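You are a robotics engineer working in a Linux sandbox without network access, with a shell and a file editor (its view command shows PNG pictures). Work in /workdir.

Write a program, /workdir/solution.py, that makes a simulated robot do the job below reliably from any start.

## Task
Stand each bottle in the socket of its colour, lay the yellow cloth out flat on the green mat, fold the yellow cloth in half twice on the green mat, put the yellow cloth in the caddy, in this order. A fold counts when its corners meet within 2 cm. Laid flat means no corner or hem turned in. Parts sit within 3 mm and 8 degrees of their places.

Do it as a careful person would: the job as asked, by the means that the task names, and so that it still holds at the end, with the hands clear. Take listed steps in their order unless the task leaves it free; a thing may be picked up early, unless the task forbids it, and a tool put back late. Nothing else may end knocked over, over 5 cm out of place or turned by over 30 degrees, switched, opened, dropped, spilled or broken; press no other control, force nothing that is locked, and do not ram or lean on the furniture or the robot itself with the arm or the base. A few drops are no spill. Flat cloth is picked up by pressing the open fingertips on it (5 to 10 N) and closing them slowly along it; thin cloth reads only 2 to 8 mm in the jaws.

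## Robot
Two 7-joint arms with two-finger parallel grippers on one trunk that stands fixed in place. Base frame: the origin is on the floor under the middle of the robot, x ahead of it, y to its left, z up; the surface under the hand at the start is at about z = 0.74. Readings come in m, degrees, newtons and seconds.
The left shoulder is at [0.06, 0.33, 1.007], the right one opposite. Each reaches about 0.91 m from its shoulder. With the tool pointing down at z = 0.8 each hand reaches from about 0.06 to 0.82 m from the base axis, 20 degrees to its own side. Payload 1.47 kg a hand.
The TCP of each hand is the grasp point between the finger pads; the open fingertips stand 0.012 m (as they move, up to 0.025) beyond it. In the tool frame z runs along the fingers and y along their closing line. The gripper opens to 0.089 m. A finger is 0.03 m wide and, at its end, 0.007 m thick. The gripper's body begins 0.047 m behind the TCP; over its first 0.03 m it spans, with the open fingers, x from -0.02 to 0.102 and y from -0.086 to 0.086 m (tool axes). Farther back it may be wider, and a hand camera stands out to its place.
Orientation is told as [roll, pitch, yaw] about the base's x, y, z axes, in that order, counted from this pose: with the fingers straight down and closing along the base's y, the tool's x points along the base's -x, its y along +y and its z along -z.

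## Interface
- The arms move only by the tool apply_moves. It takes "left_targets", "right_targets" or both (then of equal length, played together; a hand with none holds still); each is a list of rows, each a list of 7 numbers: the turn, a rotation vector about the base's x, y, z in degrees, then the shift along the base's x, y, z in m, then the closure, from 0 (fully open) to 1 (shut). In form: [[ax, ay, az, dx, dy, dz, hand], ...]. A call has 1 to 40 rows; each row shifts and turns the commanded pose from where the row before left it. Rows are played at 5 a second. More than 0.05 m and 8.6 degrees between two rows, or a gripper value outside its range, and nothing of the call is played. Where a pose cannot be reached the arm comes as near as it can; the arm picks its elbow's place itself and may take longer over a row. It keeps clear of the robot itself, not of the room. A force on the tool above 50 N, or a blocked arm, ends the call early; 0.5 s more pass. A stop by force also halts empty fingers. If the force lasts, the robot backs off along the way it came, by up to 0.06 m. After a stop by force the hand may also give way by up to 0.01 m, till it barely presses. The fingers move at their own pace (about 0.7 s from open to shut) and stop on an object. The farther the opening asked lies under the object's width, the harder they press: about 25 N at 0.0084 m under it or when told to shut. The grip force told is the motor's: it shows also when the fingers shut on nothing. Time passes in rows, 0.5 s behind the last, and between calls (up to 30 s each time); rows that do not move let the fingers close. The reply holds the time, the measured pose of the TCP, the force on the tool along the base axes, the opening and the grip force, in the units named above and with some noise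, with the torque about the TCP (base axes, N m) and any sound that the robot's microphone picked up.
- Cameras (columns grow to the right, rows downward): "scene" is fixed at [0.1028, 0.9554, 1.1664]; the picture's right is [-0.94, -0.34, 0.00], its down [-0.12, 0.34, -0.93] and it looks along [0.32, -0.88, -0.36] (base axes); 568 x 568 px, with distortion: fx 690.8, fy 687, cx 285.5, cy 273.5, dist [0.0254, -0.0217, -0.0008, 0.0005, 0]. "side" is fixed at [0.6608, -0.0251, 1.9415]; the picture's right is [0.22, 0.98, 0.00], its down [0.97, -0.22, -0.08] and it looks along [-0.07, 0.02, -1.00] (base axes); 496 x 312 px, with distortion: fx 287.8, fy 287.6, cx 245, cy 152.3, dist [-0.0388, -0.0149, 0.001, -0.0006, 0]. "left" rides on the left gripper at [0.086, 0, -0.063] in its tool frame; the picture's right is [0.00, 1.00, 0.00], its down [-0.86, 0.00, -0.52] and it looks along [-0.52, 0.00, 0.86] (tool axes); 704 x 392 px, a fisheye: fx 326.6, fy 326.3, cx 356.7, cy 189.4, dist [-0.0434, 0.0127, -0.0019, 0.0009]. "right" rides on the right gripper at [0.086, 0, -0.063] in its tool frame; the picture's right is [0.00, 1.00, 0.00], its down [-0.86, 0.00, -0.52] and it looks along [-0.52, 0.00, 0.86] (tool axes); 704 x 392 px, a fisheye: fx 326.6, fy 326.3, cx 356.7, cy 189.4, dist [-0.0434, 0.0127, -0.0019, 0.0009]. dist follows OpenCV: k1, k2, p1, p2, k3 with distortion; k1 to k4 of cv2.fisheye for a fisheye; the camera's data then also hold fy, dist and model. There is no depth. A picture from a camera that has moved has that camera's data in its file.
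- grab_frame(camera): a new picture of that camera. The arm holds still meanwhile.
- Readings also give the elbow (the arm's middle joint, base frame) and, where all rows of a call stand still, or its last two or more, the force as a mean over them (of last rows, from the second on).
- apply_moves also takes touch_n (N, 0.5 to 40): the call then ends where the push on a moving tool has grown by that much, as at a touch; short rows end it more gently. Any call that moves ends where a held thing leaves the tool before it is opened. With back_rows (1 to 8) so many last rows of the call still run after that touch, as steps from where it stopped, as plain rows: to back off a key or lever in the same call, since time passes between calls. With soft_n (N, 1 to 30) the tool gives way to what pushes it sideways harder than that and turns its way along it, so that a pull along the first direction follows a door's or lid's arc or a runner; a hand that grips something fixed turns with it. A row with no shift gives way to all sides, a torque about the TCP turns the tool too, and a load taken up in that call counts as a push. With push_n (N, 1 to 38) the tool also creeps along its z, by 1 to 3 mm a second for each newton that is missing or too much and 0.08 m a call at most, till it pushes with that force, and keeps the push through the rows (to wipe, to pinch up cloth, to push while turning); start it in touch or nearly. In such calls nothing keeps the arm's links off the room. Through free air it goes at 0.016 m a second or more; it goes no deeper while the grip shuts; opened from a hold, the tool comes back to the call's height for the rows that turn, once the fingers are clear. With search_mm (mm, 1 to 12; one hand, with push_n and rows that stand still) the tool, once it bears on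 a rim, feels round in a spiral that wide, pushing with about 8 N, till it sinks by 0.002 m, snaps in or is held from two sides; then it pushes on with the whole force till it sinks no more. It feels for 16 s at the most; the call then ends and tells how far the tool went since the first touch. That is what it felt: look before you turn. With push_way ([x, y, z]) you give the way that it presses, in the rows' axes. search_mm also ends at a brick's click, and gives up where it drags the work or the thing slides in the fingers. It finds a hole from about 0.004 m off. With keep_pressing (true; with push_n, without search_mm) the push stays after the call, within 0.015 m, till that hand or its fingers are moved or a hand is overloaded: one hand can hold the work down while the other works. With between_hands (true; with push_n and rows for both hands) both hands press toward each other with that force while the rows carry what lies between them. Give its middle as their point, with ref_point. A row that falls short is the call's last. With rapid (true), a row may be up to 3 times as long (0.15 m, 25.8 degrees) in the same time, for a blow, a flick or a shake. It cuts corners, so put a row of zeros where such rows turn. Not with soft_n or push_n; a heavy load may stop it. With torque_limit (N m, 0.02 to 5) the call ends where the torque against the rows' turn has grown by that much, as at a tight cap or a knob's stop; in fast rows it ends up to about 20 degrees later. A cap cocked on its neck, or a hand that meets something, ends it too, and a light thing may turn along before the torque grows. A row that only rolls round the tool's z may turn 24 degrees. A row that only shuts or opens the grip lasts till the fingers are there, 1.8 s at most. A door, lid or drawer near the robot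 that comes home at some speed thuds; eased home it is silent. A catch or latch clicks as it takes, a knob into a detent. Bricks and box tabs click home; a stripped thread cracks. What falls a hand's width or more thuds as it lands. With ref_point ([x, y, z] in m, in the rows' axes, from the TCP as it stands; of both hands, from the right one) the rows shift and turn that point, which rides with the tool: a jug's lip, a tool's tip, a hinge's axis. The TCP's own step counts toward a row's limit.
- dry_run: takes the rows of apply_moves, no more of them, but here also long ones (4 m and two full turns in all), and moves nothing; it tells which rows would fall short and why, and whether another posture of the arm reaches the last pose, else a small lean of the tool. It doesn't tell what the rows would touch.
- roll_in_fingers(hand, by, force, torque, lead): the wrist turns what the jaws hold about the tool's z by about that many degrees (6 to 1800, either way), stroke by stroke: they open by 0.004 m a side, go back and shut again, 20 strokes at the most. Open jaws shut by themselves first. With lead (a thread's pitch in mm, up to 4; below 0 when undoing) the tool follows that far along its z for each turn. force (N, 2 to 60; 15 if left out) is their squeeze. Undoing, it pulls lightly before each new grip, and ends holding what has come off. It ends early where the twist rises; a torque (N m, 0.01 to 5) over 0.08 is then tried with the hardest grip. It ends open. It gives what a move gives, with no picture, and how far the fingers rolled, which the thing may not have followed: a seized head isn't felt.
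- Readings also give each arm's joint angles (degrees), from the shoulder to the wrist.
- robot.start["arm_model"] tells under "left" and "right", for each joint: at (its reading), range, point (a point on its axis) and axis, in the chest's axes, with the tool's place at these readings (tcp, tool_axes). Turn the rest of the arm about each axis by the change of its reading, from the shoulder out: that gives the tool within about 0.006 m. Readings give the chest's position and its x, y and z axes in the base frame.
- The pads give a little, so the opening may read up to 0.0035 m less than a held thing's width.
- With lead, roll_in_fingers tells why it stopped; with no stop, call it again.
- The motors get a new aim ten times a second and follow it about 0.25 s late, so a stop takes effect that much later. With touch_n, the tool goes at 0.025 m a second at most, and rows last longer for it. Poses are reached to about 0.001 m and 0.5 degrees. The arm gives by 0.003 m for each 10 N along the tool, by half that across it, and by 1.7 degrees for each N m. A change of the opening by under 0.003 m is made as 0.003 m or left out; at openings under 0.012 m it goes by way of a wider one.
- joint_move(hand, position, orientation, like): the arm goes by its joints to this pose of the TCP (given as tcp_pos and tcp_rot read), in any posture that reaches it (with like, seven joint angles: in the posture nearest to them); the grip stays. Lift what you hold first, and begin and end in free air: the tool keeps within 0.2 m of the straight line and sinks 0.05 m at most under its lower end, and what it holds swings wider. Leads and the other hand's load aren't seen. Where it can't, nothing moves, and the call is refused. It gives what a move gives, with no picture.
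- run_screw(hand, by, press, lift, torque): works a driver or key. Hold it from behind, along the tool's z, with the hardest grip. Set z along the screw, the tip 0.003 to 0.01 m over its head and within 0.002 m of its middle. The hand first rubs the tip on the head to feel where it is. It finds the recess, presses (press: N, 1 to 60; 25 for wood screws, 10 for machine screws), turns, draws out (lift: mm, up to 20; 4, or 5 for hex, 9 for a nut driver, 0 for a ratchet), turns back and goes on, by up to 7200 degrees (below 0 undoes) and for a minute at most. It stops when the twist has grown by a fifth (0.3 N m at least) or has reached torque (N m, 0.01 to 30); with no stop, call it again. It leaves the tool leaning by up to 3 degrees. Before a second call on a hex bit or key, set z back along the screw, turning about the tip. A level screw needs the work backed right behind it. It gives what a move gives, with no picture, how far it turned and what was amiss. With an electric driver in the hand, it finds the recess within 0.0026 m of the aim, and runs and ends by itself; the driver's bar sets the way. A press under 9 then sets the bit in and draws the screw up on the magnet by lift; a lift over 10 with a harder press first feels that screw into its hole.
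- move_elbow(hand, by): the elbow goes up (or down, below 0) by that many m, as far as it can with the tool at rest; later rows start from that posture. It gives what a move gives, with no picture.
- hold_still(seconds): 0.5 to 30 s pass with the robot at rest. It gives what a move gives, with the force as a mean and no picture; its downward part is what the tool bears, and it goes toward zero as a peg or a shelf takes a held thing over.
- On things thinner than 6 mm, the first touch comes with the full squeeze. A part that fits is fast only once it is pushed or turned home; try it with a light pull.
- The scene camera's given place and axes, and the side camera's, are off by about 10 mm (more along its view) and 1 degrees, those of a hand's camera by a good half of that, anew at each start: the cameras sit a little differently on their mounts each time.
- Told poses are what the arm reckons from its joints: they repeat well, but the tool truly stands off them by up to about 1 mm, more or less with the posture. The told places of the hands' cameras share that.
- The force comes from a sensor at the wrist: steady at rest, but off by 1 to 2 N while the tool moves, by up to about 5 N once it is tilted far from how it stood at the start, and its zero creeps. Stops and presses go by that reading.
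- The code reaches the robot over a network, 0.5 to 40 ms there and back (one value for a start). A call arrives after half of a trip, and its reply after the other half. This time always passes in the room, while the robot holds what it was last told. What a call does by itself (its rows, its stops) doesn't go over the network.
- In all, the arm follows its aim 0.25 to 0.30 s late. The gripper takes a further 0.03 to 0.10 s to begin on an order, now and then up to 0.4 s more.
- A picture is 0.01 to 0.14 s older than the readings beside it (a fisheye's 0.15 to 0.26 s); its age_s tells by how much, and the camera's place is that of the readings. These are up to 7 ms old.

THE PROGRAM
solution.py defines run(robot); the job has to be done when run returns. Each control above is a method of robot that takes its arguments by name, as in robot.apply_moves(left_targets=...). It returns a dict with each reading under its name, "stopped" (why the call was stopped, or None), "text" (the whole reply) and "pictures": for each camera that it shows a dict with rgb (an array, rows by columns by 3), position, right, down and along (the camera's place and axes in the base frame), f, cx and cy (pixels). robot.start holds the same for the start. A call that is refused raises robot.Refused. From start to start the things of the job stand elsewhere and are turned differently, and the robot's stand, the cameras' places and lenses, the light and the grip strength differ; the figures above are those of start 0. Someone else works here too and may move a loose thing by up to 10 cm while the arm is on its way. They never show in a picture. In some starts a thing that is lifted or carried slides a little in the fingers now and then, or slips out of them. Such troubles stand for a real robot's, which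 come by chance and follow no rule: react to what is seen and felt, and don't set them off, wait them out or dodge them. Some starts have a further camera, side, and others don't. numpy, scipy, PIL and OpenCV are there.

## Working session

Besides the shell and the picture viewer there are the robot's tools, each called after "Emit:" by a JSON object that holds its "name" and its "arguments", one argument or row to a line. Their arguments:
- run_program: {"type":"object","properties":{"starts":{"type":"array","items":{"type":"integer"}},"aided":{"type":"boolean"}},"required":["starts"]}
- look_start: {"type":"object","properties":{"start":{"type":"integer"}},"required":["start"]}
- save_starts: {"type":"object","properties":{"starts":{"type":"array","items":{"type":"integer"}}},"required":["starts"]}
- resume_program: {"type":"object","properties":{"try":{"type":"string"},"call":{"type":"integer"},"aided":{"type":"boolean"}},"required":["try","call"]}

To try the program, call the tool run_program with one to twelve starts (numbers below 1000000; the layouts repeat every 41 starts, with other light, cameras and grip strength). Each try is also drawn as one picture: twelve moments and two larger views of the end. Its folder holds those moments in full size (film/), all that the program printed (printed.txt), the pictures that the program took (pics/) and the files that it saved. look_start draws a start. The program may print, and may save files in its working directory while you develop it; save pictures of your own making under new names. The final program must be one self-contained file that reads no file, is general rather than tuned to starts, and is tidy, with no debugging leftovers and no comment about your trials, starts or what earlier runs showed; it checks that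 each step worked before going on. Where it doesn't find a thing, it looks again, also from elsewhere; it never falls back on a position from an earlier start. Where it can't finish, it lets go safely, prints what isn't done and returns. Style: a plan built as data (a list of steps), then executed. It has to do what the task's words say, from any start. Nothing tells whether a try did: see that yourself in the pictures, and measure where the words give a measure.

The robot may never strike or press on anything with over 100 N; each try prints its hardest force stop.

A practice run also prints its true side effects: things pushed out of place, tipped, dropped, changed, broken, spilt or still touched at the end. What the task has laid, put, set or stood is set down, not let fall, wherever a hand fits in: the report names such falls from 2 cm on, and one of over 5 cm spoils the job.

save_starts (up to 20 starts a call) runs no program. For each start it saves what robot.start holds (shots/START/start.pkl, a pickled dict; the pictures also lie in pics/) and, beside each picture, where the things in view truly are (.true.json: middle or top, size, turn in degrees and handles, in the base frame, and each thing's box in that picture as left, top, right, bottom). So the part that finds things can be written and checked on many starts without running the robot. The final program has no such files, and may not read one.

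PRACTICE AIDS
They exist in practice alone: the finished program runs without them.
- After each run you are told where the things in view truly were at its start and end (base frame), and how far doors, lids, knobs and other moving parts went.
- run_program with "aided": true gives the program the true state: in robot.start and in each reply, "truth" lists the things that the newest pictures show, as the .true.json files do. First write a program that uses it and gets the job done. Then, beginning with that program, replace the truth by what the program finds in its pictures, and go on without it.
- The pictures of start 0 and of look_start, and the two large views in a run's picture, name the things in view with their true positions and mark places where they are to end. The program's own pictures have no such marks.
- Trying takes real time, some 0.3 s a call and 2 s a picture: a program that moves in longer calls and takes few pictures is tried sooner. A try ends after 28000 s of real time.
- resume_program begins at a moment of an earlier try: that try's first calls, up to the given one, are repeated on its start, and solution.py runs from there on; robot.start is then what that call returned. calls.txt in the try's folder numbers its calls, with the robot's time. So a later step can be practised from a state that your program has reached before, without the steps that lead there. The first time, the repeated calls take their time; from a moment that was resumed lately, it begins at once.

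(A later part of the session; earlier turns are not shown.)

```bash
cd /workdir/dev; wc -l src/*.py; cat src/10_core.py
```

```text
  481 src/10_core.py
  223 src/20_caddy.py
  150 src/25_cloth.py
  109 src/30_job.py
  151 src/40_bottles.py
   74 src/45_room.py
  230 src/50_spread.py
  116 src/60_fold.py
   83 src/70_plan.py
 1617 total
"""Stand the bottles in their sockets, spread the cloth, fold it twice and put it in the caddy."""
from collections import Counter
from contextlib import suppress
from dataclasses import dataclass, field, replace
from itertools import permutations
from typing import Callable

import cv2
import numpy as np
from scipy import ndimage
from scipy.optimize import least_squares
from scipy.spatial.transform import Rotation

TABLE = 0.74
UP = np.array([0.0, 0.0, 1.0])
HANDS = ("left", "right")
SIDE = {"left": 1, "right": -1}
OTHER = {"left": "right", "right": "left"}
SHOULDER = {"left": np.array([0.06, 0.33, 1.007]), "right": np.array([0.06, -0.33, 1.007])}
ELBOW_OUT = {"left": 0.6, "right": 0.40}    # how far to its side each elbow may swing
ELBOW_LOW = 1.02                            # with the elbow that high the forearm clears the bottles
JOINT_MARGINS = (30, 6, 45, 6, 6, 6, 6)     # how far from its ends each joint is kept
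HOVER = 0.145                               # fingertips that high clear every bottle
OPEN = 0.089
TIP = 0.025                                 # from the TCP to the tips of the shut fingers
FINGERS_DOWN = np.diag([-1.0, 1.0, -1.0])


class Trouble(Exception):
    """A step did not come out as it should."""


# ---------------------------------------------------------------- geometry

def vec(*values):
    return np.array(values, float)


def norm(v):
    return np.linalg.norm(v, axis=-1)


def unit(v):
    v = np.asarray(v, float)
    return v / np.maximum(norm(v), 1e-12)[..., None]


def heading(degrees):
    a = np.radians(degrees)
    return np.stack([np.cos(a), np.sin(a)], axis=-1)


def bearing(v):
    return float(np.degrees(np.arctan2(v[1], v[0])))


def across(v):
    """The level vector a quarter turn to the left of v."""
    return np.stack([-v[..., 1], v[..., 0]], axis=-1)


def turned(points, degrees):
    c, s = heading(degrees)
    return np.asarray(points, float) @ np.array([[c, s], [-s, c]])


def at(xy, height=0.0):
    """Points that far above the table."""
    xy = np.asarray(xy, float)[..., :2]
    return np.concatenate([xy, np.zeros(xy.shape[:-1] + (1,)) + TABLE + height], axis=-1)


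def wrap(degrees, middle=0.0):
    return (degrees - middle + 180.0) % 360.0 - 180.0 + middle


def to_segment(points, a, b):
    """Distances of points from the segment a-b."""
    t = np.clip((points - a) @ (b - a) / max((b - a) @ (b - a), 1e-12), 0, 1)
    return norm(points - a - t[..., None] * (b - a))


def tilt(lean):
    """The turn that points downward fingers toward this level way, by its length in degrees."""
    return Rotation.from_rotvec([lean[1], -lean[0], 0.0], degrees=True)


@dataclass
class Pose:
    """Place of the shut fingertips, turn about the vertical, the level way in which the
    fingers lean (its length in degrees) and the opening (None: as it is)."""
    tip: np.ndarray
    yaw: float
    lean: np.ndarray = field(default_factory=lambda: np.zeros(2))
    gap: float = None

    @classmethod
    def of(cls, tip, turn, near_yaw, gap=None):
        """The pose of a hand turned so from fingers down; its yaw is counted near the one given."""
        along = turn.apply(-UP)
        lean = unit(along[:2]) * np.degrees(np.arccos(np.clip(-along[2], -1, 1)))
        return cls(tip, wrap(bearing((tilt(-lean) * turn).apply([1.0, 0.0, 0.0])), near_yaw), lean, gap)

    @property
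    def turn(self):
        return tilt(self.lean) * Rotation.from_euler("z", self.yaw, degrees=True)

    @property
    def axes(self):
        return self.turn.as_matrix() @ FINGERS_DOWN

    @property
    def tcp(self):
        return self.tip - TIP * self.axes[:, 2]

    def shifted(self, by, **changes):
        return replace(self, tip=self.tip + by, **changes)

    def toward(self, other, t):
        return Pose(self.tip + t * (other.tip - self.tip), self.yaw + t * (other.yaw - self.yaw),
                    self.lean + t * (other.lean - self.lean), self.gap + t * (other.gap - self.gap))


def extension(hand, pose):
    """The distance from the shoulder to the wrist at this pose."""
    along = pose.axes[:, 2]
    flange = pose.tcp - 0.247 * along - SHOULDER[hand]
    way = unit(flange) - 0.2 * UP
    return norm(flange - 0.076 * unit(way - along * (way @ along)))


def slack(hand, pose):
    """How much farther the arm could stretch or fold at this pose."""
    length = extension(hand, pose)
    return min(0.632 - length, length - 0.18)


def reachable(hand, pose):
    """The pose with as little lean, away from the shoulder or toward it, added as the arm needs."""
    outward = unit(pose.tip[:2] - SHOULDER[hand][:2]) * np.sign(extension(hand, pose) - 0.4)
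    for extra in range(60):
        leaning = replace(pose, lean=pose.lean + extra * outward)
        if slack(hand, leaning) > 0:
            break
    return leaning


def gripper_boxes(gap):
    """Boxes that hold one half of the gripper, in the tool's axes."""
    half = (gap or 0.0) / 2
    return np.array([((-0.015, half, -0.030), (0.015, half + 0.011, TIP)),
                     ((-0.016, half, -0.047), (0.016, half + 0.030, -0.030)),
                     ((-0.020, 0.0, -0.130), (0.020, half + 0.048, -0.047)),
                     ((-0.038, 0.0, -0.300), (0.038, 0.055, -0.050)),
                     ((0.0, 0.0, -0.130), (0.105, 0.030, -0.047)),
                     ((-0.062, 0.0, -0.130), (0.0, 0.030, -0.083))])


def gripper_points(pose):
    """Points all over the gripper at this pose."""
    shares = np.moveaxis(np.mgrid[0:1:3j, 0:1:2j, 0:1:4j], 0, -1).reshape(-1, 1, 3)
    low, high = np.moveaxis(gripper_boxes(pose.gap), 1, 0)
    points = (low + shares * (high - low)).reshape(-1, 3)
    return pose.tcp + np.vstack([points, points * (1, -1, 1)]) @ pose.axes.T


def clearance(pose, points):
    """The least distance between the gripper at this pose and these points."""
    q = (points - pose.tcp) @ pose.axes
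    q[:, 1] = abs(q[:, 1])
    boxes = gripper_boxes(pose.gap)
    beyond = np.maximum(boxes[:, 0] - q[:, None], q[:, None] - boxes[:, 1])
    return float((norm(beyond.clip(0)) + beyond.max(axis=2).clip(None, 0)).min(initial=1.0))


def easy_yaw(hand, tip):
    """The yaw at which the last joint stands in the middle of its range."""
    return bearing(tip[:2] - SHOULDER[hand][:2]) + 180.0 * SIDE[hand]


def yaw_fits(hand, pose, margin=15.0):
    return abs(pose.yaw - easy_yaw(hand, pose.tip)) < 180.0 - margin


# ---------------------------------------------------------------- cameras

class View:
    """A picture with its camera. mount corrects the told camera: a turn and a shift in its axes."""

    def __init__(self, picture, mount):
        self.rgb = np.ascontiguousarray(picture["rgb"])
        u, _, vt = np.linalg.svd(np.array([picture[k] for k in ("right", "down", "along")], float).T)
        self.told_axes, self.told_place = u @ vt, np.array(picture["position"], float)
        self.focus = vec(picture["f"], picture.get("fy", picture["f"]))
        self.centre = vec(picture["cx"], picture["cy"])
        self.dist = np.array(picture["dist"], float)
        self.mount = mount
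        hsv = cv2.cvtColor(cv2.GaussianBlur(self.rgb, (0, 0), 0.7).astype(np.float32) / 255, cv2.COLOR_RGB2HSV)
        self.hue, self.sat, self.val = cv2.split(hsv)
        self.mat = (abs(self.hue - 118) < 52) & (self.sat > 0.08) & (self.sat < 0.36) & (self.val > 0.2)
        self.mat_rgb = np.median(self.rgb[self.mat], axis=0) if self.mat.sum() > 2000 else vec(105, 122, 102)
        self.mat_level = self.mat_rgb.max() / 255

    @property
    def axes(self):
        return self.told_axes @ Rotation.from_rotvec(self.mount[:3]).as_matrix()

    @property
    def place(self):
        return self.told_place + self.told_axes @ self.mount[3:]

    def project(self, points):
        q = (np.asarray(points, float) - self.place) @ self.axes
        r = np.hypot(q[..., 0], q[..., 1]) + 1e-12
        t = np.minimum(np.arctan2(r, q[..., 2]), 1.6)
        stretch = t * (1 + t * t * np.polyval(self.dist[::-1], t * t)) / r
        return q[..., :2] * stretch[..., None] * self.focus + self.centre

    def rays(self, pixels):
        n = (np.asarray(pixels, float) - self.centre) / self.focus
        t = seen = np.maximum(norm(n), 1e-9)
        for _ in range(6):
            t = seen / (1 + t * t * np.polyval(self.dist[::-1], t * t))
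        q = np.concatenate([n * (np.sin(t) / seen)[..., None], np.cos(t)[..., None]], axis=-1)
        return q @ self.axes.T

    def hit(self, pixels, height=0.0):
        rays = self.rays(pixels)
        return self.place + rays * ((TABLE + height - self.place[2]) / rays[..., 2])[..., None]

    def inside(self, pixels):
        rows, columns = self.hue.shape
        return ((pixels > 2) & (pixels < (columns - 3, rows - 3))).all(axis=-1) & (norm(pixels - self.centre) < 340)

    def clear(self, pixels):
        """Which pixels lie inside and are not hidden by the hand's own, nearly shut fingers."""
        below = pixels[..., 1] - self.centre[1] - 20
        wedge = (below > 0) & (abs(pixels[..., 0] - self.centre[0]) < 70 + 0.5 * below + 2 * (below - 110).clip(0))
        return self.inside(pixels) & ~wedge

    def tones(self):
        """How much more red and how much less blue than the mat each pixel is."""
        tone = np.log((cv2.GaussianBlur(self.rgb.astype(np.float32), (0, 0), 0.7) + 4) / (self.mat_rgb + 4))
        return tone[..., 0] - tone[..., 1], tone[..., 1] - tone[..., 2]

    def colour(self, hue):
        """How much each pixel is of that strong hue (None: white), from 0 to 1."""
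        if hue is None:
            bright = np.clip((self.val * (1 - self.sat) / self.mat_level - 0.85) / 0.25, 0, 1)
            return bright * np.clip((0.36 - self.sat) / 0.08, 0, 1) * ~self.mat
        width = 7 if 15 < hue < 60 else 15
        near = np.clip((width + 4 - abs(wrap(self.hue - hue))) / 4, 0, 1)
        return near * np.clip((self.sat - (0.58 if 15 < hue < 60 else 0.38)) / 0.08, 0, 1) * (self.val > 0.1)


def sample(image, pixels):
    """The image at these pixels (any shape of at least two axes); 0 outside."""
    if not pixels.size:
        return np.zeros(pixels.shape[:-1] + image.shape[2:])
    grid = pixels.reshape(-1, pixels.shape[-2], 2).astype(np.float32)
    out = cv2.remap(image.astype(np.float32), grid[..., 0], grid[..., 1], cv2.INTER_LINEAR)
    return out.reshape(pixels.shape[:-1] + image.shape[2:])


class Grid:
    """A level raster over the table: rows along x, columns along y."""

    def __init__(self, low, high, cell):
        self.low, self.cell = np.asarray(low, float), cell
        self.shape = tuple(int(n) for n in np.round((np.asarray(high) - self.low) / cell))
        self.xy = self.low + cell * np.moveaxis(np.indices(self.shape), 0, -1)

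    def index(self, xy):
        return (np.asarray(xy)[..., :2] - self.low) / self.cell

    def read(self, image, xy, outside=0.0):
        index = np.moveaxis(self.index(xy), -1, 0)
        values = ndimage.map_coordinates(image.astype(float), index.reshape(2, -1), order=1, cval=outside)
        return values.reshape(index.shape[1:])

    def ring_mean(self, image, inner, outer):
        n = int(outer / self.cell) + 1
        r = self.cell * np.hypot(*np.mgrid[-n:n + 1, -n:n + 1])
        kernel = ((r >= inner) & (r <= outer)).astype(np.float32)
        return cv2.filter2D(image.astype(np.float32), -1, kernel / kernel.sum())

    def peak(self, image):
        index = np.unravel_index(np.argmax(image), self.shape)
        return self.xy[index].copy(), float(image[index])


# ---------------------------------------------------------------- arms

class Chain:
    """An arm's joints, to foresee which postures a way of the hand leads through."""

    def __init__(self, hand, model, chest):
        self.hand = hand
        self.zero, self.range = np.array(model["at"]), np.array(model["range"])
        self.points, self.lines = np.array(model["point"]) + chest, unit(model["axis"])
        self.tcp, self.axes = np.array(model["tcp"]) + chest, np.array(model["tool_axes"]).T

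    def solve(self, angles):
        """The TCP, the tool's axes, the Jacobian, and the places of the elbow and of its housing."""
        turn, shift, points, lines = np.eye(3), np.zeros(3), [], []
        for point, line, angle in zip(self.points, self.lines, np.radians(angles - self.zero)):
            points.append(turn @ point + shift)
            lines.append(turn @ line)
            turn = turn @ cv2.Rodrigues(line * angle)[0]
            shift = points[-1] - turn @ point
        tcp = turn @ self.tcp + shift
        jacobian = np.hstack([np.cross(lines, tcp - np.array(points)), lines]).T
        return tcp, turn @ self.axes, jacobian, np.array([points[3], points[3] - 0.095 * lines[3]])

    def track(self, angles, tcp, axes):
        for _ in range(2):
            here, turn, jacobian, _ = self.solve(angles)
            miss = np.append(tcp - here, cv2.Rodrigues(axes @ turn.T)[0])
            angles = angles + np.degrees(jacobian.T @ np.linalg.solve(jacobian @ jacobian.T + 1e-5 * np.eye(6), miss))
        return angles

    def swivels(self, start):
        """Other postures for the same pose of the tool, that the joints reach with the tool straying and sinking little."""
        tcp, axes = self.solve(start)[:2]
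        mirrored = self.track(wrap(start * vec(1, -1, 1, 1, 1, 1, 1) + vec(180, 0, 180, 0, 0, 0, 0)), tcp, axes)
        ends = [(angles, sign * np.linalg.svd(self.solve(angles)[2])[2][-1]) for angles in (start, mirrored) for sign in (1, -1)]
        for _ in range(24):
            for k, (angles, way) in enumerate(ends):
                free = np.linalg.svd(self.solve(angles)[2])[2][-1]
                way = free * np.sign(free @ way)
                ends[k] = angles, _ = self.track(angles + 12 * way, tcp, axes), way
                strays = np.array([self.solve(start + t * (angles - start))[0] - tcp for t in (0.25, 0.5, 0.75)])
                if norm(strays).max() < 0.09 and -strays[:, 2].min() < max(tcp[2] - TIP - TABLE - HOVER, 0.008):
                    yield angles

    def strains(self, angles, path):
        """For each pose: above 0 where a joint comes to its end, or the elbow too far in, out or down."""
        side = SIDE[self.hand]
        for pose in path:
            angles = self.track(angles, pose.tcp, pose.axes)
            beyond = (np.maximum(angles - self.range[:, 1], self.range[:, 0] - angles) + JOINT_MARGINS).max()
            elbow = self.solve(angles)[3]
            inward = min(0.17, 0.2 + 0.4 * side * pose.tcp[1]) - side * elbow[0, 1]
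            outward = (side * elbow[:, 1]).max() - ELBOW_OUT[self.hand]
            yield max(outward, 0.3 * inward, ELBOW_LOW - elbow[:, 2].min(), 0.001 * beyond)

    def rate(self, angles, path):
        """For how many poses of the path the arm stays unstrained, and how much it has to spare just after them."""
        worst = np.maximum.accumulate(list(self.strains(angles, path)))
        return int((worst <= 0).sum()), -worst[min((worst <= 0).sum() + 2, len(path) - 1)]

    def best_posture(self, angles, path):
        """The posture from which the arm gets farthest along the path unstrained (None: this one)."""
        best, rating = None, self.rate(angles, path)
        if rating[0] < len(path):
            rating = (rating[0], rating[1] + 0.005)
            for other in self.swivels(angles):
                rating, best = max((rating, best), (self.rate(other, path), other), key=lambda option: option[0])
                if rating > (len(path), 0.015):
                    break
        return best


def between(start, goal, count):
    goal = replace(goal, gap=start.gap) if goal.gap is None else goal
    return [start.toward(goal, k / count) for k in range(1, count + 1)]


def rows_needed(start, goal, step, turn):
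    swing = np.hypot(goal.yaw - start.yaw, norm(goal.lean - start.lean))
    return max(1, int(np.ceil(max(norm(goal.tip - start.tip) / step, swing / turn))))


class Arms:
    """Moves the hands through poses and takes their pictures."""

    def __init__(self, robot):
        self.robot, self.reply = robot, robot.start
        self.asked_gap = {h: 0.0 if self.reply[h + "_finger_force"] > 2 else min(self.gap(h), OPEN) for h in HANDS}
        self.mount = {h: np.zeros(6) for h in HANDS}
        self.chain = {h: Chain(h, robot.start["arm_model"][h], robot.start["chest position"]) for h in HANDS}

    def angles(self, hand):
        return np.array(self.reply[hand + "_joint angles"])

    def gap(self, hand):
        return self.reply[hand + "_finger_gap"]

    def holds(self, hand):
        return self.asked_gap[hand] == 0 and self.gap(hand) > 0.0005

    def pose(self, hand):
        turn = Rotation.from_euler("xyz", self.reply[hand + "_tcp_rot"], degrees=True)
        tip = np.array(self.reply[hand + "_tcp_pos"]) + TIP * turn.apply(-UP)
        return Pose.of(tip, turn, easy_yaw(hand, tip) + SIDE[hand] * self.angles(hand)[6], self.asked_gap[hand])

    @property
    def touched(self):
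        return "as was asked" in self.reply["text"]

    @property
    def lost(self):
        return "left the tool" in self.reply["text"]

    def play(self, rows, **options):
        """Plays rows (turn, shift, opening) for each hand, until they end or are stopped."""
        count = len(next(iter(rows.values())))
        for first in range(0, count, 40):
            part = {h: r[first:first + 40] for h, r in rows.items()}
            targets = {h + "_targets": [[*map(float, row[:6]), float(np.clip(1 - row[6] / OPEN, 0, 1))] for row in r]
                       for h, r in part.items()}
            self.reply = self.robot.apply_moves(**targets, **options)
            self.asked_gap.update({h: r[-1][6] for h, r in part.items()})
            if self.reply["stopped"]:
                if not (self.touched or self.lost or "search_mm" in options):
                    raise Trouble(self.reply["stopped"])
                return
            if "would meet" in self.reply["text"] or "out of reach" in self.reply["text"]:
                raise Trouble("an arm fell short of its way")

    def paths(self, ways, step, turn):
        """The poses, row by row and all hands in step, from where the hands are through their ways."""
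        ways = {h: w if isinstance(w, list) else [w] for h, w in ways.items()}
        paths = {h: [self.pose(h)] for h in ways}
        for goals in zip(*ways.values()):
            count = max(rows_needed(paths[h][-1], goal, step, turn) for h, goal in zip(ways, goals))
            for h, goal in zip(ways, goals):
                paths[h] += between(paths[h][-1], goal, count)
        return paths

    def follow(self, paths, rest=0, **options):
        rows = {h: [[*Rotation.from_matrix(b.axes @ a.axes.T).as_rotvec(degrees=True), *(b.tcp - a.tcp), b.gap]
                    for a, b in zip(path, path[1:])] for h, path in paths.items()}
        self.play({h: r + [[0] * 6 + [r[-1][6]]] * rest for h, r in rows.items()}, **options)

    def go(self, ways, step=0.04, turn=7.5, **options):
        """Takes each hand through its poses, and rests for so many rows."""
        self.follow(self.paths(ways, step, turn), **options)

    def meets(self, hand, pose, force, step=0.005):
        """Goes to the pose, feeling for things in the way. A touch counts when a second try confirms it."""
        for _ in range(2):
            self.go({hand: pose}, step=step, touch_n=force)
            if not self.touched:
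                return False
        return True

    def tuck(self, hand, way):
        """In free air: swings the elbow to where it stays tucked in along that way. Tells for how many rows it does."""
        chain, path = self.chain[hand], self.paths({hand: way}, 0.05, 12)[hand][1:]
        posture = chain.best_posture(self.angles(hand), path)
        if posture is not None:
            self.reply = self.robot.joint_move(hand=hand, position=self.reply[hand + "_tcp_pos"],
                                               orientation=self.reply[hand + "_tcp_rot"], like=posture.tolist())
        return chain.rate(self.angles(hand), path)[0]

    def travel(self, ways, rest=0):
        """go, for empty hands in free air: in as many legs as it takes to keep the elbows tucked in."""
        paths = self.paths(ways, 0.04, 7.5)
        while len(next(iter(paths.values()))) > 1:
            count = max(min(self.tuck(hand, path[1:]) for hand, path in paths.items()), 3)
            last = count + 1 >= len(next(iter(paths.values())))
            self.follow({h: path[:count + 1] for h, path in paths.items()}, rest=rest * last)
            paths = {h: path[count:] for h, path in paths.items()}

    def set_gap(self, hands, gap, rest=0):
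        self.play({h: [[0] * 6 + [gap]] * (1 + rest) for h in hands})

    def look(self, hand):
        return View(self.robot.grab_frame(camera=hand)["pictures"][hand], self.mount[hand])

    def viewpoint(self, hand, xy, height, yaw, lean=22.0, gap=OPEN):
        """A pose, the fingers that high, from which the hand's camera looks at xy."""
        pose = Pose(at(xy, height), yaw, -lean * heading(yaw), gap)
        for _ in range(3):
            leaning = reachable(hand, pose)
            camera = leaning.tcp + leaning.axes @ vec(0.086, 0, -0.063)
            along = leaning.axes @ vec(-0.45, 0, 0.89)
            miss = np.asarray(xy) - (camera + along * (TABLE - camera[2]) / along[2])[:2]
            pose = pose.shifted(np.append(0.7 * miss, 0))
        return reachable(hand, pose)
```

```bash
cd /workdir/dev; cat src/60_fold.py; cat src/70_plan.py
```

```text
# ---------------------------------------------------------------- folding the cloth

# The ways of the fingertips that pull two hanging halves over the front edge onto the mat: x from it, height, lean.
FIRST_LAY = ((-0.05, 0.16, 0), (-0.05, 0.06, 0), (0.01, 0.04, 20), (0.07, 0.025, 35), (0.195, 0.016, 40))
BITE, BEYOND = 0.056, 0.006                 # how far inside and outside an edge the fingers are set to scoop it up
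FLAP = CLOTH / 2 - BITE                     # what hangs from the fingers then
TWO_LAYERS, FOUR_LAYERS = 0.002, 0.005      # their thickness under a fingertip


def midline(cloth):
    """The middles of the right and the left side of the cloth's box."""
    box = cloth.box()
    middles = (box + np.roll(box, 1, axis=0)) / 2
    right = np.argmin(middles[:, 1])
    return middles[right], middles[right - 2]


def leave_fold(job, hands, gap, back):
    """Opens with the lower finger staying where it is, and draws the fingers out from the fold."""
    arms, ways = job.arms, {}
    job.folded = True
    for hand in hands:
        pose = arms.pose(hand)
        rising = pose.axes[:, 1] * np.sign(pose.axes[2, 1])
        ways[hand] = pose.shifted(rising * gap / 2, gap=gap)
    arms.play({h: [[0, 0, 0, *(p.tip - arms.pose(h).tip) / 2, gap]] * 2 for h, p in ways.items()})
    arms.go({h: [reachable(h, p.shifted(vec(*-back * unit(p.lean), rise))) for rise in (0.005, 0.08)]
             for h, p in ways.items()}, step=0.03)


def fold_first(job):
    """Lifts the cloth by both ends of its midline and pulls the two halves onto the mat together."""
    arms, near, points = job.arms, job.mat[0][0], obstacles(job)
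    right, left = midline(job.cloth)
    way = unit(left - right)
    pinch(job, {"left": pinch_pose("left", left - 0.025 * way, bearing(way), 0.05, points),
                "right": pinch_pose("right", right + 0.025 * way, bearing(way) - 180, 0.05, points)})
    span = norm(arms.pose("left").tip[:2] - arms.pose("right").tip[:2]) - 0.002
    yaws = {h: 90.0 * SIDE[h] for h in HANDS}
    carry(job, [between_hands(yaws, *(left + right) / 2, span, 0.16)], step=0.025)
    job.aim = vec(near + 0.12, lane(job))
    carry(job, [between_hands(yaws, near + x, lane(job), span, height, lean=lean) for x, height, lean in FIRST_LAY], step=0.025)
    leave_fold(job, HANDS, 0.024, 0.035)


def scoop(job, edge, inward, thickness, yaw, onward):
    """Holds the layers down with one fingertip of the left hand while the other one, sliding on the mat, rucks up their edge."""
    arms, aside = job.arms, abs((job.cloth.outline - edge) @ across(inward))
    edge = edge + inward * ((job.cloth.outline[aside < 0.02] - edge) @ inward).min()
    path = [Pose(at(edge + (BITE - gap / 2) * inward, thickness / 2), yaw, inward * np.degrees(thickness / max(gap + 0.007, 0.017)), gap)
            for gap in (*np.arange(BITE + BEYOND, 0.011, -0.004), 0.0)]
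    job.rest("right")
    press(job, {"left": path[0]}, 10, onward)
    arms.follow({"left": path}, push_n=10, push_way=[0, 0, -1])
    if arms.gap("left") < 0.0015:
        arms.follow({"left": path[::-1]}, push_n=10, push_way=[0, 0, -1])
        raise Trouble("the fingers missed some of the layers")


def swing(fold, way, length, yaw, lean, floor=0.0):
    """The left hand's stations from upright over a fold, down along that way, to where a flap of that length lies flat."""
    stations = []
    for angle, share in ((90, 0.0), (70, 0.33), (45, 0.7), (25, 1.0), (12, 1.0)):
        along, height = length * heading(angle) * (0.485 + 0.5 / heading(angle).sum())
        stations.append(Pose(at(fold + along * way, floor + height + 0.002), yaw, -share * lean * way))
    return [{"left": pose} for pose in (*stations, Pose(at(fold + length * way, floor + 0.011), yaw, -lean * way))]


def fold_second(job):
    """Scoops up the strip's right end by its middle and lays it on the left end."""
    right, left = midline(job.cloth)
    middle, way, length = (left + right) / 2, unit(left - right), norm(left - right) / 2 - BITE
    yaw = bearing(way) + 90
    stations = swing(middle, -way, length, yaw, 20)[-3:0:-1] + swing(middle, way, length, yaw, 45)
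    scoop(job, right, way, TWO_LAYERS, yaw, stations)
    job.aim, job.fold_way = (middle + left) / 2, way
    carry(job, stations, step=0.015)
    leave_fold(job, ["left"], 0.024, 0.045)


def folded_once(job):
    return on_mat(job) and job.cloth.fits(CLOTH / 2, CLOTH, 0.012, np.array([0.012, 0.012, 0.018, 0.018]), 0.012)


def folded_twice(job):
    return on_mat(job) and job.cloth.fits(CLOTH / 2, CLOTH / 2, 0.012, 0.016, 0.014)


# ---------------------------------------------------------------- into the caddy

def stow(job):
    """Scoops up the folded cloth by its open side, and lays it down in the tray toward a wall that has no bottles."""
    job.look_at_caddy("left")
    right, left = midline(job.cloth)
    middle, inward, yaw = job.caddy[:2], unit(right - left), bearing(left - right) + 90
    options = []
    for wall in FREE_WALLS:
        way = turned(unit(wall), job.caddy[2])
        end_yaw = wrap(bearing(way) + 90, 160)
        stations = swing(middle - CLOTH / 4 * way, way, FLAP, end_yaw, 30, FLOOR)
        options.append((min(slack("left", s["left"]) for s in stations) - 2e-4 * abs(end_yaw - 160), way, stations))
    _, way, stations = max(options, key=lambda option: option[0])
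    lifted = swing(right, -inward, FLAP, yaw, 20)[-3::-1]
    high = [{"left": above("left", s["left"], FLAP + HOVER)} for s in (lifted[-1], stations[0])]
    scoop(job, left, inward, FOUR_LAYERS, yaw, lifted + high + stations)
    carry(job, lifted + high, step=0.015, rest=6)
    job.aim = middle
    carry(job, stations, step=0.015)
    leave_fold(job, ["left"], 0.028, 0.03)


def stowed(job):
    inside = abs(turned(job.cloth.outline - job.caddy[:2], -job.caddy[2])) < TRAY + 0.004
    return inside.all() and job.cloth.fits(CLOTH / 2, CLOTH / 2, 0.014, 0.018, 0.018)


# ---------------------------------------------------------------- the plan

@dataclass(frozen=True)
class Step:
    name: str
    do: Callable                            # one try at it
    done: Callable                          # whether it has worked, by what was last seen
    tries: int


PLAN = (
    Step("stand each bottle in its socket", stand_bottle, bottles_stand, 20),
    Step("make room for the cloth", make_room, has_room, 5),
    Step("lay the cloth out flat", flatten, lies_flat, 20),
    Step("fold the cloth in half", fold_first, folded_once, 6),
    Step("fold the cloth in half again", fold_second, folded_twice, 6),
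    Step("put the caddy back in its place", put_caddy_back, caddy_is_back, 5),
    Step("put the cloth in the caddy", stow, stowed, 4),
)


def let_go_safely(job, failures):
    """Sets down what the hands hold and takes them up."""
    arms = job.arms
    last = next((h for h in HANDS if arms.holds(h)), "left")
    for hand in (OTHER[last], last):
        pose = arms.pose(hand)
        with suppress(*failures):
            if hand == last and arms.holds(hand):
                if arms.gap(hand) > 0.018:
                    arms.go({hand: replace(pose, tip=at(pose.tip, RIM))}, step=0.005, touch_n=4)
                elif pose.tip[2] > TABLE + 0.04:
                    job.rest(OTHER[hand])
                    drape(job, hand)
        with suppress(*failures):
            if arms.asked_gap[hand] == 0:
                arms.set_gap([hand], min(arms.gap(hand) + 0.02, OPEN), rest=1)
            job.rise(hand)


def look_over(job, failures):
    """Looks for what is not known, and at the cloth once the bottles stand. Tells whether all was found."""
    for _ in range(4):
        try:
            if len(job.bottles) < len(BOTTLES):
                survey(job)
            if bottles_stand(job):
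                job.look_at_cloth()
            return True
        except failures as trouble:
            print(f"Looking again: {trouble}")
            let_go_safely(job, failures)
    return False


def next_step(job, index):
    """Goes on past the steps that have worked, or back to one whose result is gone."""
    if not bottles_stand(job):
        return 0
    while index < len(PLAN) and PLAN[index].done(job):
        index += 1
    while 0 < index < len(PLAN) and not PLAN[index - 1].done(job):
        index -= 1
    return index


def run(robot):
    job, failures = Job(robot), (Trouble, robot.Refused)
    index, tries = 0, Counter()
    while look_over(job, failures):
        index = next_step(job, index)
        if index == len(PLAN) or tries[index] == PLAN[index].tries:
            break
        tries[index] += 1
        try:
            PLAN[index].do(job)
        except failures as trouble:
            print(f"Trouble at '{PLAN[index].name}': {trouble}")
            let_go_safely(job, failures)
    for step in PLAN[index:]:
        print(f"Not done: {step.name}")
```

```bash
cd /workdir/dev; cat src/25_cloth.py src/30_job.py src/45_room.py
```

```text
# ---------------------------------------------------------------- seeing the mat and the cloth

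CLOTH = 0.31                                # the length of the cloth's hems
MAT = vec(0.54, 0.75)


def largest(mask):
    labels, count = ndimage.label(mask)
    return labels == 1 + np.argmax(np.bincount(labels.ravel(), minlength=2)[1:]) if count else mask


def find_mat(views):
    """The mat's near right and far left corners, by its near and left edges, or None."""
    grid = Grid((0.1, -0.5), (1.0, 0.7), 0.003)
    seen = np.zeros(grid.shape, bool)
    for view in views:
        red, yellow = view.tones()
        pixels = view.project(at(grid.xy))
        seen |= (sample(np.hypot(red, yellow) < 0.09, pixels) > 0.5) & view.inside(pixels)
    xy = grid.xy[largest(ndimage.binary_opening(seen, iterations=3))]
    if len(xy) * grid.cell ** 2 < 0.08:
        return None
    near_right = vec(np.percentile(xy[:, 0], 0.5) - 0.002, np.percentile(xy[:, 1], 99.5) + 0.002 - MAT[1])
    return near_right, near_right + MAT


def fit_line(points):
    """A point on the best line through these points, its direction from first to last, and the largest miss."""
    middle = points.mean(axis=0)
    way = np.linalg.svd(points - middle, full_matrices=False)[2][0]
    way = way * np.sign(way @ (points[-1] - points[0]) or 1)
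    return middle, way, float(abs((points - middle) @ across(way)).max())


def crossing(first, second):
    (a, u, _), (b, v, _) = first, second
    return a + u * ((b - a) @ across(v)) / (u @ across(v) or 1e-9)


@dataclass
class Corner:
    """A point of the cloth's outline that may be one of its own corners."""
    place: np.ndarray
    inward: np.ndarray
    angle: float
    index: int                              # along the outline
    promise: float


class Cloth:
    """The cloth's footprint: the spots that the nearest view shows yellow, where the others roughly agree."""
    STEP = 0.002

    def __init__(self, views, mat, height=0.002):
        self.grid = grid = Grid((0.1, -0.35), (0.95, 0.8), 0.0015)
        on_mat = ((grid.xy > mat[0] + 0.008) & (grid.xy < mat[1] - 0.008)).all(axis=-1)
        nearest, mask, agreed = np.full(grid.shape, 9.0), np.zeros(grid.shape, bool), np.ones(grid.shape, bool)
        for view in views:
            pixels = view.project(at(grid.xy, height))
            red, yellow, light = (sample(image, pixels) for image in (*view.tones(), view.val))
            own = (yellow > 0.40) | ndimage.binary_erosion(on_mat & (red > 0.18) & (yellow > 0.08))
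            own &= (red > 0.02) & (red < 0.34 + 0.17 * yellow) & (light > 0.1)
            distance = np.where(view.clear(pixels), norm(grid.xy - view.place[:2]), 9.0)
            mask = np.where(distance < nearest, own, mask)
            agreed &= ndimage.binary_dilation(own | (distance > 0.5), iterations=4)
            nearest = np.minimum(nearest, distance)
        unseen = nearest > 1
        self.mask = ndimage.binary_fill_holes(largest(ndimage.binary_opening(mask & agreed)))
        self.area = self.mask.sum() * grid.cell ** 2
        self.found = self.area > 0.06 * CLOTH ** 2
        if self.found:
            self.whole = not (ndimage.binary_dilation(self.mask, iterations=2) & unseen).any()
            self.middle = grid.xy[self.mask].mean(axis=0)
            self.outline = self.trace()
            back, ahead = (unit(np.roll(self.outline, k, axis=0) - self.outline) for k in (10, -10))
            self.angles = np.degrees(np.arctan2((across(ahead) * back).sum(axis=1), (ahead * back).sum(axis=1))) % 360

    def trace(self):
        """The outline in even steps, counterclockwise."""
        contour = max(cv2.findContours(np.uint8(self.mask), cv2.RETR_EXTERNAL, cv2.CHAIN_APPROX_NONE)[0], key=len)
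        points = self.grid.low + self.grid.cell * contour[:, 0, ::-1]
        points = points if cv2.contourArea(np.float32(points), True) > 0 else points[::-1]
        points = ndimage.gaussian_filter1d(points, 0.8, axis=0, mode="wrap")
        points = np.vstack([points, points[:1]])
        run = np.append(0, np.cumsum(norm(np.diff(points, axis=0))))
        steps = np.arange(0, run[-1] - self.STEP / 2, self.STEP)
        return np.column_stack([np.interp(steps, run, points[:, k]) for k in (0, 1)])

    def stretch(self, index, start, end):
        """The outline between two distances from one of its points."""
        count = round(abs(end - start) / self.STEP) + 1
        return self.outline[(index + np.round(np.linspace(start, end, count) / self.STEP).astype(int)) % len(self.outline)]

    def covers(self, xy):
        return self.grid.read(self.mask, xy) > 0.5

    def corners(self):
        """The outline's sharp, outward turns, counterclockwise."""
        angle, found = self.angles, []
        for index in np.flatnonzero((angle == ndimage.minimum_filter1d(angle, 21, mode="wrap")) & (angle < 140)):
            sides = [fit_line(self.stretch(index, 0.006 * sign, 0.04 * sign)) for sign in (1, -1)]
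            opening = (bearing(sides[1][1]) - bearing(sides[0][1])) % 360
            blunt = norm(crossing(*sides) - self.outline[index]) * np.sin(np.radians(min(opening, 90) / 2))
            doubt = (max(opening - 95, 0) / 20 + max(80 - opening, 0) / 60 + min(blunt / 0.004, 2)
                     + min(max(side[2] for side in sides) / 0.004, 1))
            found.append(Corner(self.outline[index], heading(bearing(sides[0][1]) + opening / 2), opening, index, 3 - doubt))
        return found

    def hem_promise(self, first, second):
        """How much the outline from one corner on to another looks like one hem."""
        angles = np.roll(self.angles, -first.index)[:(second.index - first.index) % len(self.angles)]
        length, span = len(angles) * self.STEP, norm(second.place - first.place)
        kinks = (abs(angles[10:-10] - 175) - 15).clip(0).sum() / 10
        return 8 * min(span, CLOTH) - 30 * max(span - CLOTH - 0.015, 0) - 15 * max(length - CLOTH - 0.02, 0) - kinks / 30

    def box(self):
        """The corners, counterclockwise, of the four straight sides that fit the outline."""
        corners = cv2.boxPoints(cv2.minAreaRect(np.float32(self.outline * 1000))).astype(float) / 1000
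        corners = corners if cv2.contourArea(np.float32(corners), True) > 0 else corners[::-1]
        for reach in (0.03, 0.012):
            lines = []
            for a, b in zip(corners, np.roll(corners, -1, axis=0)):
                along, aside = (self.outline - a) @ unit(b - a), (self.outline - a) @ across(unit(b - a))
                near = np.flatnonzero((abs(along / norm(b - a) - 0.5) < 0.38) & (abs(aside) < reach))
                lines.append(fit_line(self.outline[near[np.argsort(along[near])]] if len(near) > 15 else np.array([a, b])))
            corners = np.array([crossing(lines[k - 1], lines[k]) for k in range(4)])
        return corners

    def flaw(self):
        """How far the outline is off its box at the worst."""
        box = self.box()
        rim = np.vstack([np.linspace(a, b, 100, endpoint=False) for a, b in zip(box, np.roll(box, -1, axis=0))])
        apart = norm(rim[:, None] - self.outline)
        return max(apart.min(axis=0).max(), apart.min(axis=1).max())

    def corner_flaws(self):
        """The corners of its box, each with how far the cloth stays off it."""
        return [(corner, norm(self.outline - corner).min()) for corner in self.box()]

    def sides(self):
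        """The lengths of its box's sides, the shortest first."""
        box = self.box()
        return np.sort(norm(box - np.roll(box, 1, axis=0)))

    def fits(self, width, length, under, over, flaw):
        """Whether it is a rectangle of that size, within these bounds."""
        beyond = self.sides() - (width, width, length, length)
        return self.whole and ((-under < beyond) & (beyond < over)).all() and self.flaw() < flaw


# ---------------------------------------------------------------- the job

OWN_SIDE = {"left": (0.0, 0.6), "right": (-0.3, 0.15)}     # the y's at which a hand clears the resting one
OUTLOOKS = ((0.0, 0.0), (-0.06, -0.06), (0.05, 0.05))       # where to look from next, when a look has not done


def above(hand, pose, height=HOVER):
    return reachable(hand, replace(pose, tip=at(pose.tip, height)))


class Job:
    """What is known of the table, and the hands that work on it."""

    def __init__(self, robot):
        self.arms = Arms(robot)
        self.mat = None
        self.caddy = None
        self.home = None                    # where the caddy stood before it was slid aside
        self.bottles = {}
        self.cloth = None
        self.aim = None                     # where the cloth is to be looked for
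        self.surveys = 0
        self.spreads = []                   # the cloth's area before each spreading
        self.laid_by = []                   # where the hands let go of it after the last one
        self.touch_ups = 0                  # how often it has been smoothed since
        self.folded = False                 # whether it has been laid down folded
        self.pinches = 0                    # how often the strip has been pinched for the second fold
        self.fold_way = None                # toward the corner where the two folds meet
        self.relaid = 0                     # how often it has been laid down anew since the second fold

    def rest_pose(self, hand):
        tip = vec(0.36, 0.46, 0.98) if hand == "left" else vec(0.27, -0.32, 1.0)
        return Pose(tip, 180.0 * SIDE[hand], vec(0, 0), OPEN)

    def rise(self, *hands, height=0.2):
        poses = {h: self.arms.pose(h) for h in hands}
        low = {h: above(h, p, height) for h, p in poses.items() if p.tip[2] < TABLE + height - 0.005}
        if low:
            self.arms.travel(low)

    def rest(self, hand):
        if norm(self.arms.pose(hand).tip - self.rest_pose(hand).tip) > 0.02:
            self.rise(hand)
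            self.arms.travel({hand: self.rest_pose(hand)})

    def look_from(self, hand, xy, height=0.2, yaw=180.0):
        self.rest(OTHER[hand])
        self.rise(hand)
        pose = self.arms.viewpoint(hand, xy, height, yaw * SIDE[hand])
        pose.tip[1] = np.clip(pose.tip[1], *OWN_SIDE[hand])
        self.arms.travel({hand: reachable(hand, pose)}, rest=2)
        return self.arms.look(hand)

    def look_with_both(self, xy, apart, gap):
        self.rise(*HANDS)
        self.arms.travel({h: self.arms.viewpoint(h, xy + vec(0, SIDE[h] * apart / 2), 0.32, 180.0 * SIDE[h], gap=gap)
                          for h in HANDS}, rest=2)
        return [self.arms.look(h) for h in HANDS]

    def look_at_caddy(self, hand):
        """Looks where the caddy is by now and which bottles stand in their sockets."""
        self.bottles = {}
        views = [self.look_from(hand, in_caddy(self.caddy, (0.04, -0.04)), yaw=yaw) for yaw in (150, 220)]
        caddy, edges = fit_caddy(views, self.caddy)
        if edges < 120:
            raise Trouble("the caddy is not where it was")
        places = {bottle: fit_bottle(views, bottle, in_caddy(caddy, bottle.socket)) for bottle in BOTTLES}
        self.caddy, self.bottles = caddy, {bottle: xy for bottle, (xy, share) in places.items() if share > 0.35}

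    def look_at_cloth(self):
        """Looks at the cloth from both hands, again and from elsewhere until all of it shows."""
        xy, self.cloth = self.mat[0] + (0.2, MAT[1] - 0.2) if self.aim is None else self.aim, None
        for aside in (*OUTLOOKS, (0.0, -0.25), (0.0, 0.0)):
            cloth = Cloth(self.look_with_both(np.clip(xy + aside, (0.34, -0.05), (0.6, 0.4)), 0.34, 0.014), self.mat)
            if cloth.found:
                self.cloth = cloth
                self.aim = xy = cloth.middle
                if cloth.whole:
                    break
        if not self.cloth:
            raise Trouble("the cloth is not to be seen")


def survey(job):
    """Finds the mat, the caddy and the bottles, and sets the hands' cameras right by the caddy's rings."""
    aside = vec(*OUTLOOKS[job.surveys % len(OUTLOOKS)])
    job.surveys += 1
    job.bottles = {}
    views = job.look_with_both(vec(0.52, 0.05) + aside, 0.4, OPEN)
    guesses = [caddy for caddy in (job.caddy, spot_caddy(views)) if caddy is not None]
    job.caddy = None
    if not guesses:
        raise Trouble("the caddy is not to be seen")
    caddy, _ = max((fit_caddy(views, guess) for guess in guesses), key=lambda fit: fit[1])
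    middle = in_caddy(caddy, (0.04, -0.04)) + aside / 2
    for hand in HANDS[::-1]:
        for yaw, outward in ((250, 0.06), (160, 0.0), (70, 0.0)):
            views.append(job.look_from(hand, middle + vec(0, outward * SIDE[hand]), yaw=yaw))
    caddy, edges = fit_caddy(views, caddy, list(job.arms.mount.values()))
    job.mat = find_mat(views[:2])
    if edges < 600 or job.mat is None:
        job.arms.mount = {hand: np.zeros(6) for hand in HANDS}
        raise Trouble("the caddy or the mat is not to be seen")
    job.caddy = caddy
    job.bottles = find_bottles(views[2:], caddy[:2], 0.3)
    if len(job.bottles) < len(BOTTLES):
        raise Trouble("a bottle is not to be seen")


# ---------------------------------------------------------------- making room

FREE_WALLS = (vec(-0.107, 0.0), vec(0.0, 0.118))        # the middles of the tray's walls that no socket stands at
CADDY_WEIGHT = vec(0.06, -0.05)                         # its centre of mass with the bottles in their sockets
LANE_WIDTH = CLOTH + 0.10


def wall_grips(job, way):
    """Hands and poses astride a wall of the tray, in line with the caddy's weight, the best first."""
    local = turned(way, -job.caddy[2])
    wall = max(FREE_WALLS, key=lambda w: abs(unit(w) @ local))
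    normal = unit(wall)
    in_line = CADDY_WEIGHT + local * ((wall - CADDY_WEIGHT) @ normal) / (local @ normal)
    bottles, options = bottle_points(job.bottles), []
    for along in np.linspace(-0.07, 0.07, 15):
        spot = wall + along * across(normal)
        tip = at(in_caddy(job.caddy, spot), RIM - 0.015)
        near_cloth = job.cloth.covers(tip[:2] + 0.025 * heading(np.arange(0, 360, 30))).any()
        for hand in HANDS:
            for yaw in bearing(across(normal)) + job.caddy[2] + np.arange(-720, 720, 180):
                pose = Pose(tip, yaw, gap=0.022)
                ends = (pose, pose.shifted(np.append(way, 0)))
                if yaw_fits(hand, pose, 40) and all(slack(hand, p) > 0 for p in ends) and clearance(pose, bottles) > 0.006:
                    astray = max(abs(p.tip[1] - np.clip(p.tip[1], *OWN_SIDE[hand])) for p in ends)
                    cost = norm(spot - in_line) + astray + 0.1 * near_cloth + 1e-4 * abs(yaw - easy_yaw(hand, tip))
                    options.append((cost, hand, pose))
    return [option[1:] for option in sorted(options, key=lambda o: o[0])]


def slide_caddy(job, way):
    """Takes the caddy by its wall, slides it that far and looks where it has come to."""
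    arms, grips_found = job.arms, wall_grips(job, way)
    if not grips_found:
        raise Trouble("the hands can't get at the caddy's wall")
    hand, pose = grips_found[0]
    job.rest(OTHER[hand])
    job.rise(hand, height=HOVER)
    end = pose.shifted(np.append(way, 0))
    arms.tuck(hand, [above(hand, pose), pose, end])
    arms.go({hand: [above(hand, pose), pose.shifted(0.03 * UP)]})
    if arms.meets(hand, pose, 4):
        raise Trouble("the hand met something at the caddy's wall")
    arms.set_gap([hand], 0.0)
    job.bottles = {}
    arms.go({hand: replace(end, gap=0.0)}, step=0.006, rest=1)
    arms.set_gap([hand], pose.gap)
    arms.go({hand: [end.shifted(0.04 * UP), above(hand, end)]})
    job.caddy = job.caddy + np.append(way, 0)
    job.look_at_caddy(hand)


def room_wanted(job):
    """How far to the right the caddy has to go to leave the cloth a lane."""
    ys = caddy_corners(job.caddy)[:, 1]
    return min(ys.max() - (job.mat[1][1] - LANE_WIDTH), ys.min() - job.mat[0][1] + 0.003)


def make_room(job):
    job.home = job.caddy if job.home is None else job.home
    slide_caddy(job, vec(0, -room_wanted(job)))


def has_room(job):
    return room_wanted(job) < 0.012


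def put_caddy_back(job):
    slide_caddy(job, (job.home - job.caddy)[:2])


def caddy_is_back(job):
    return folded_twice(job) and (job.home is None or norm((job.home - job.caddy)[:2]) < 0.015)
```

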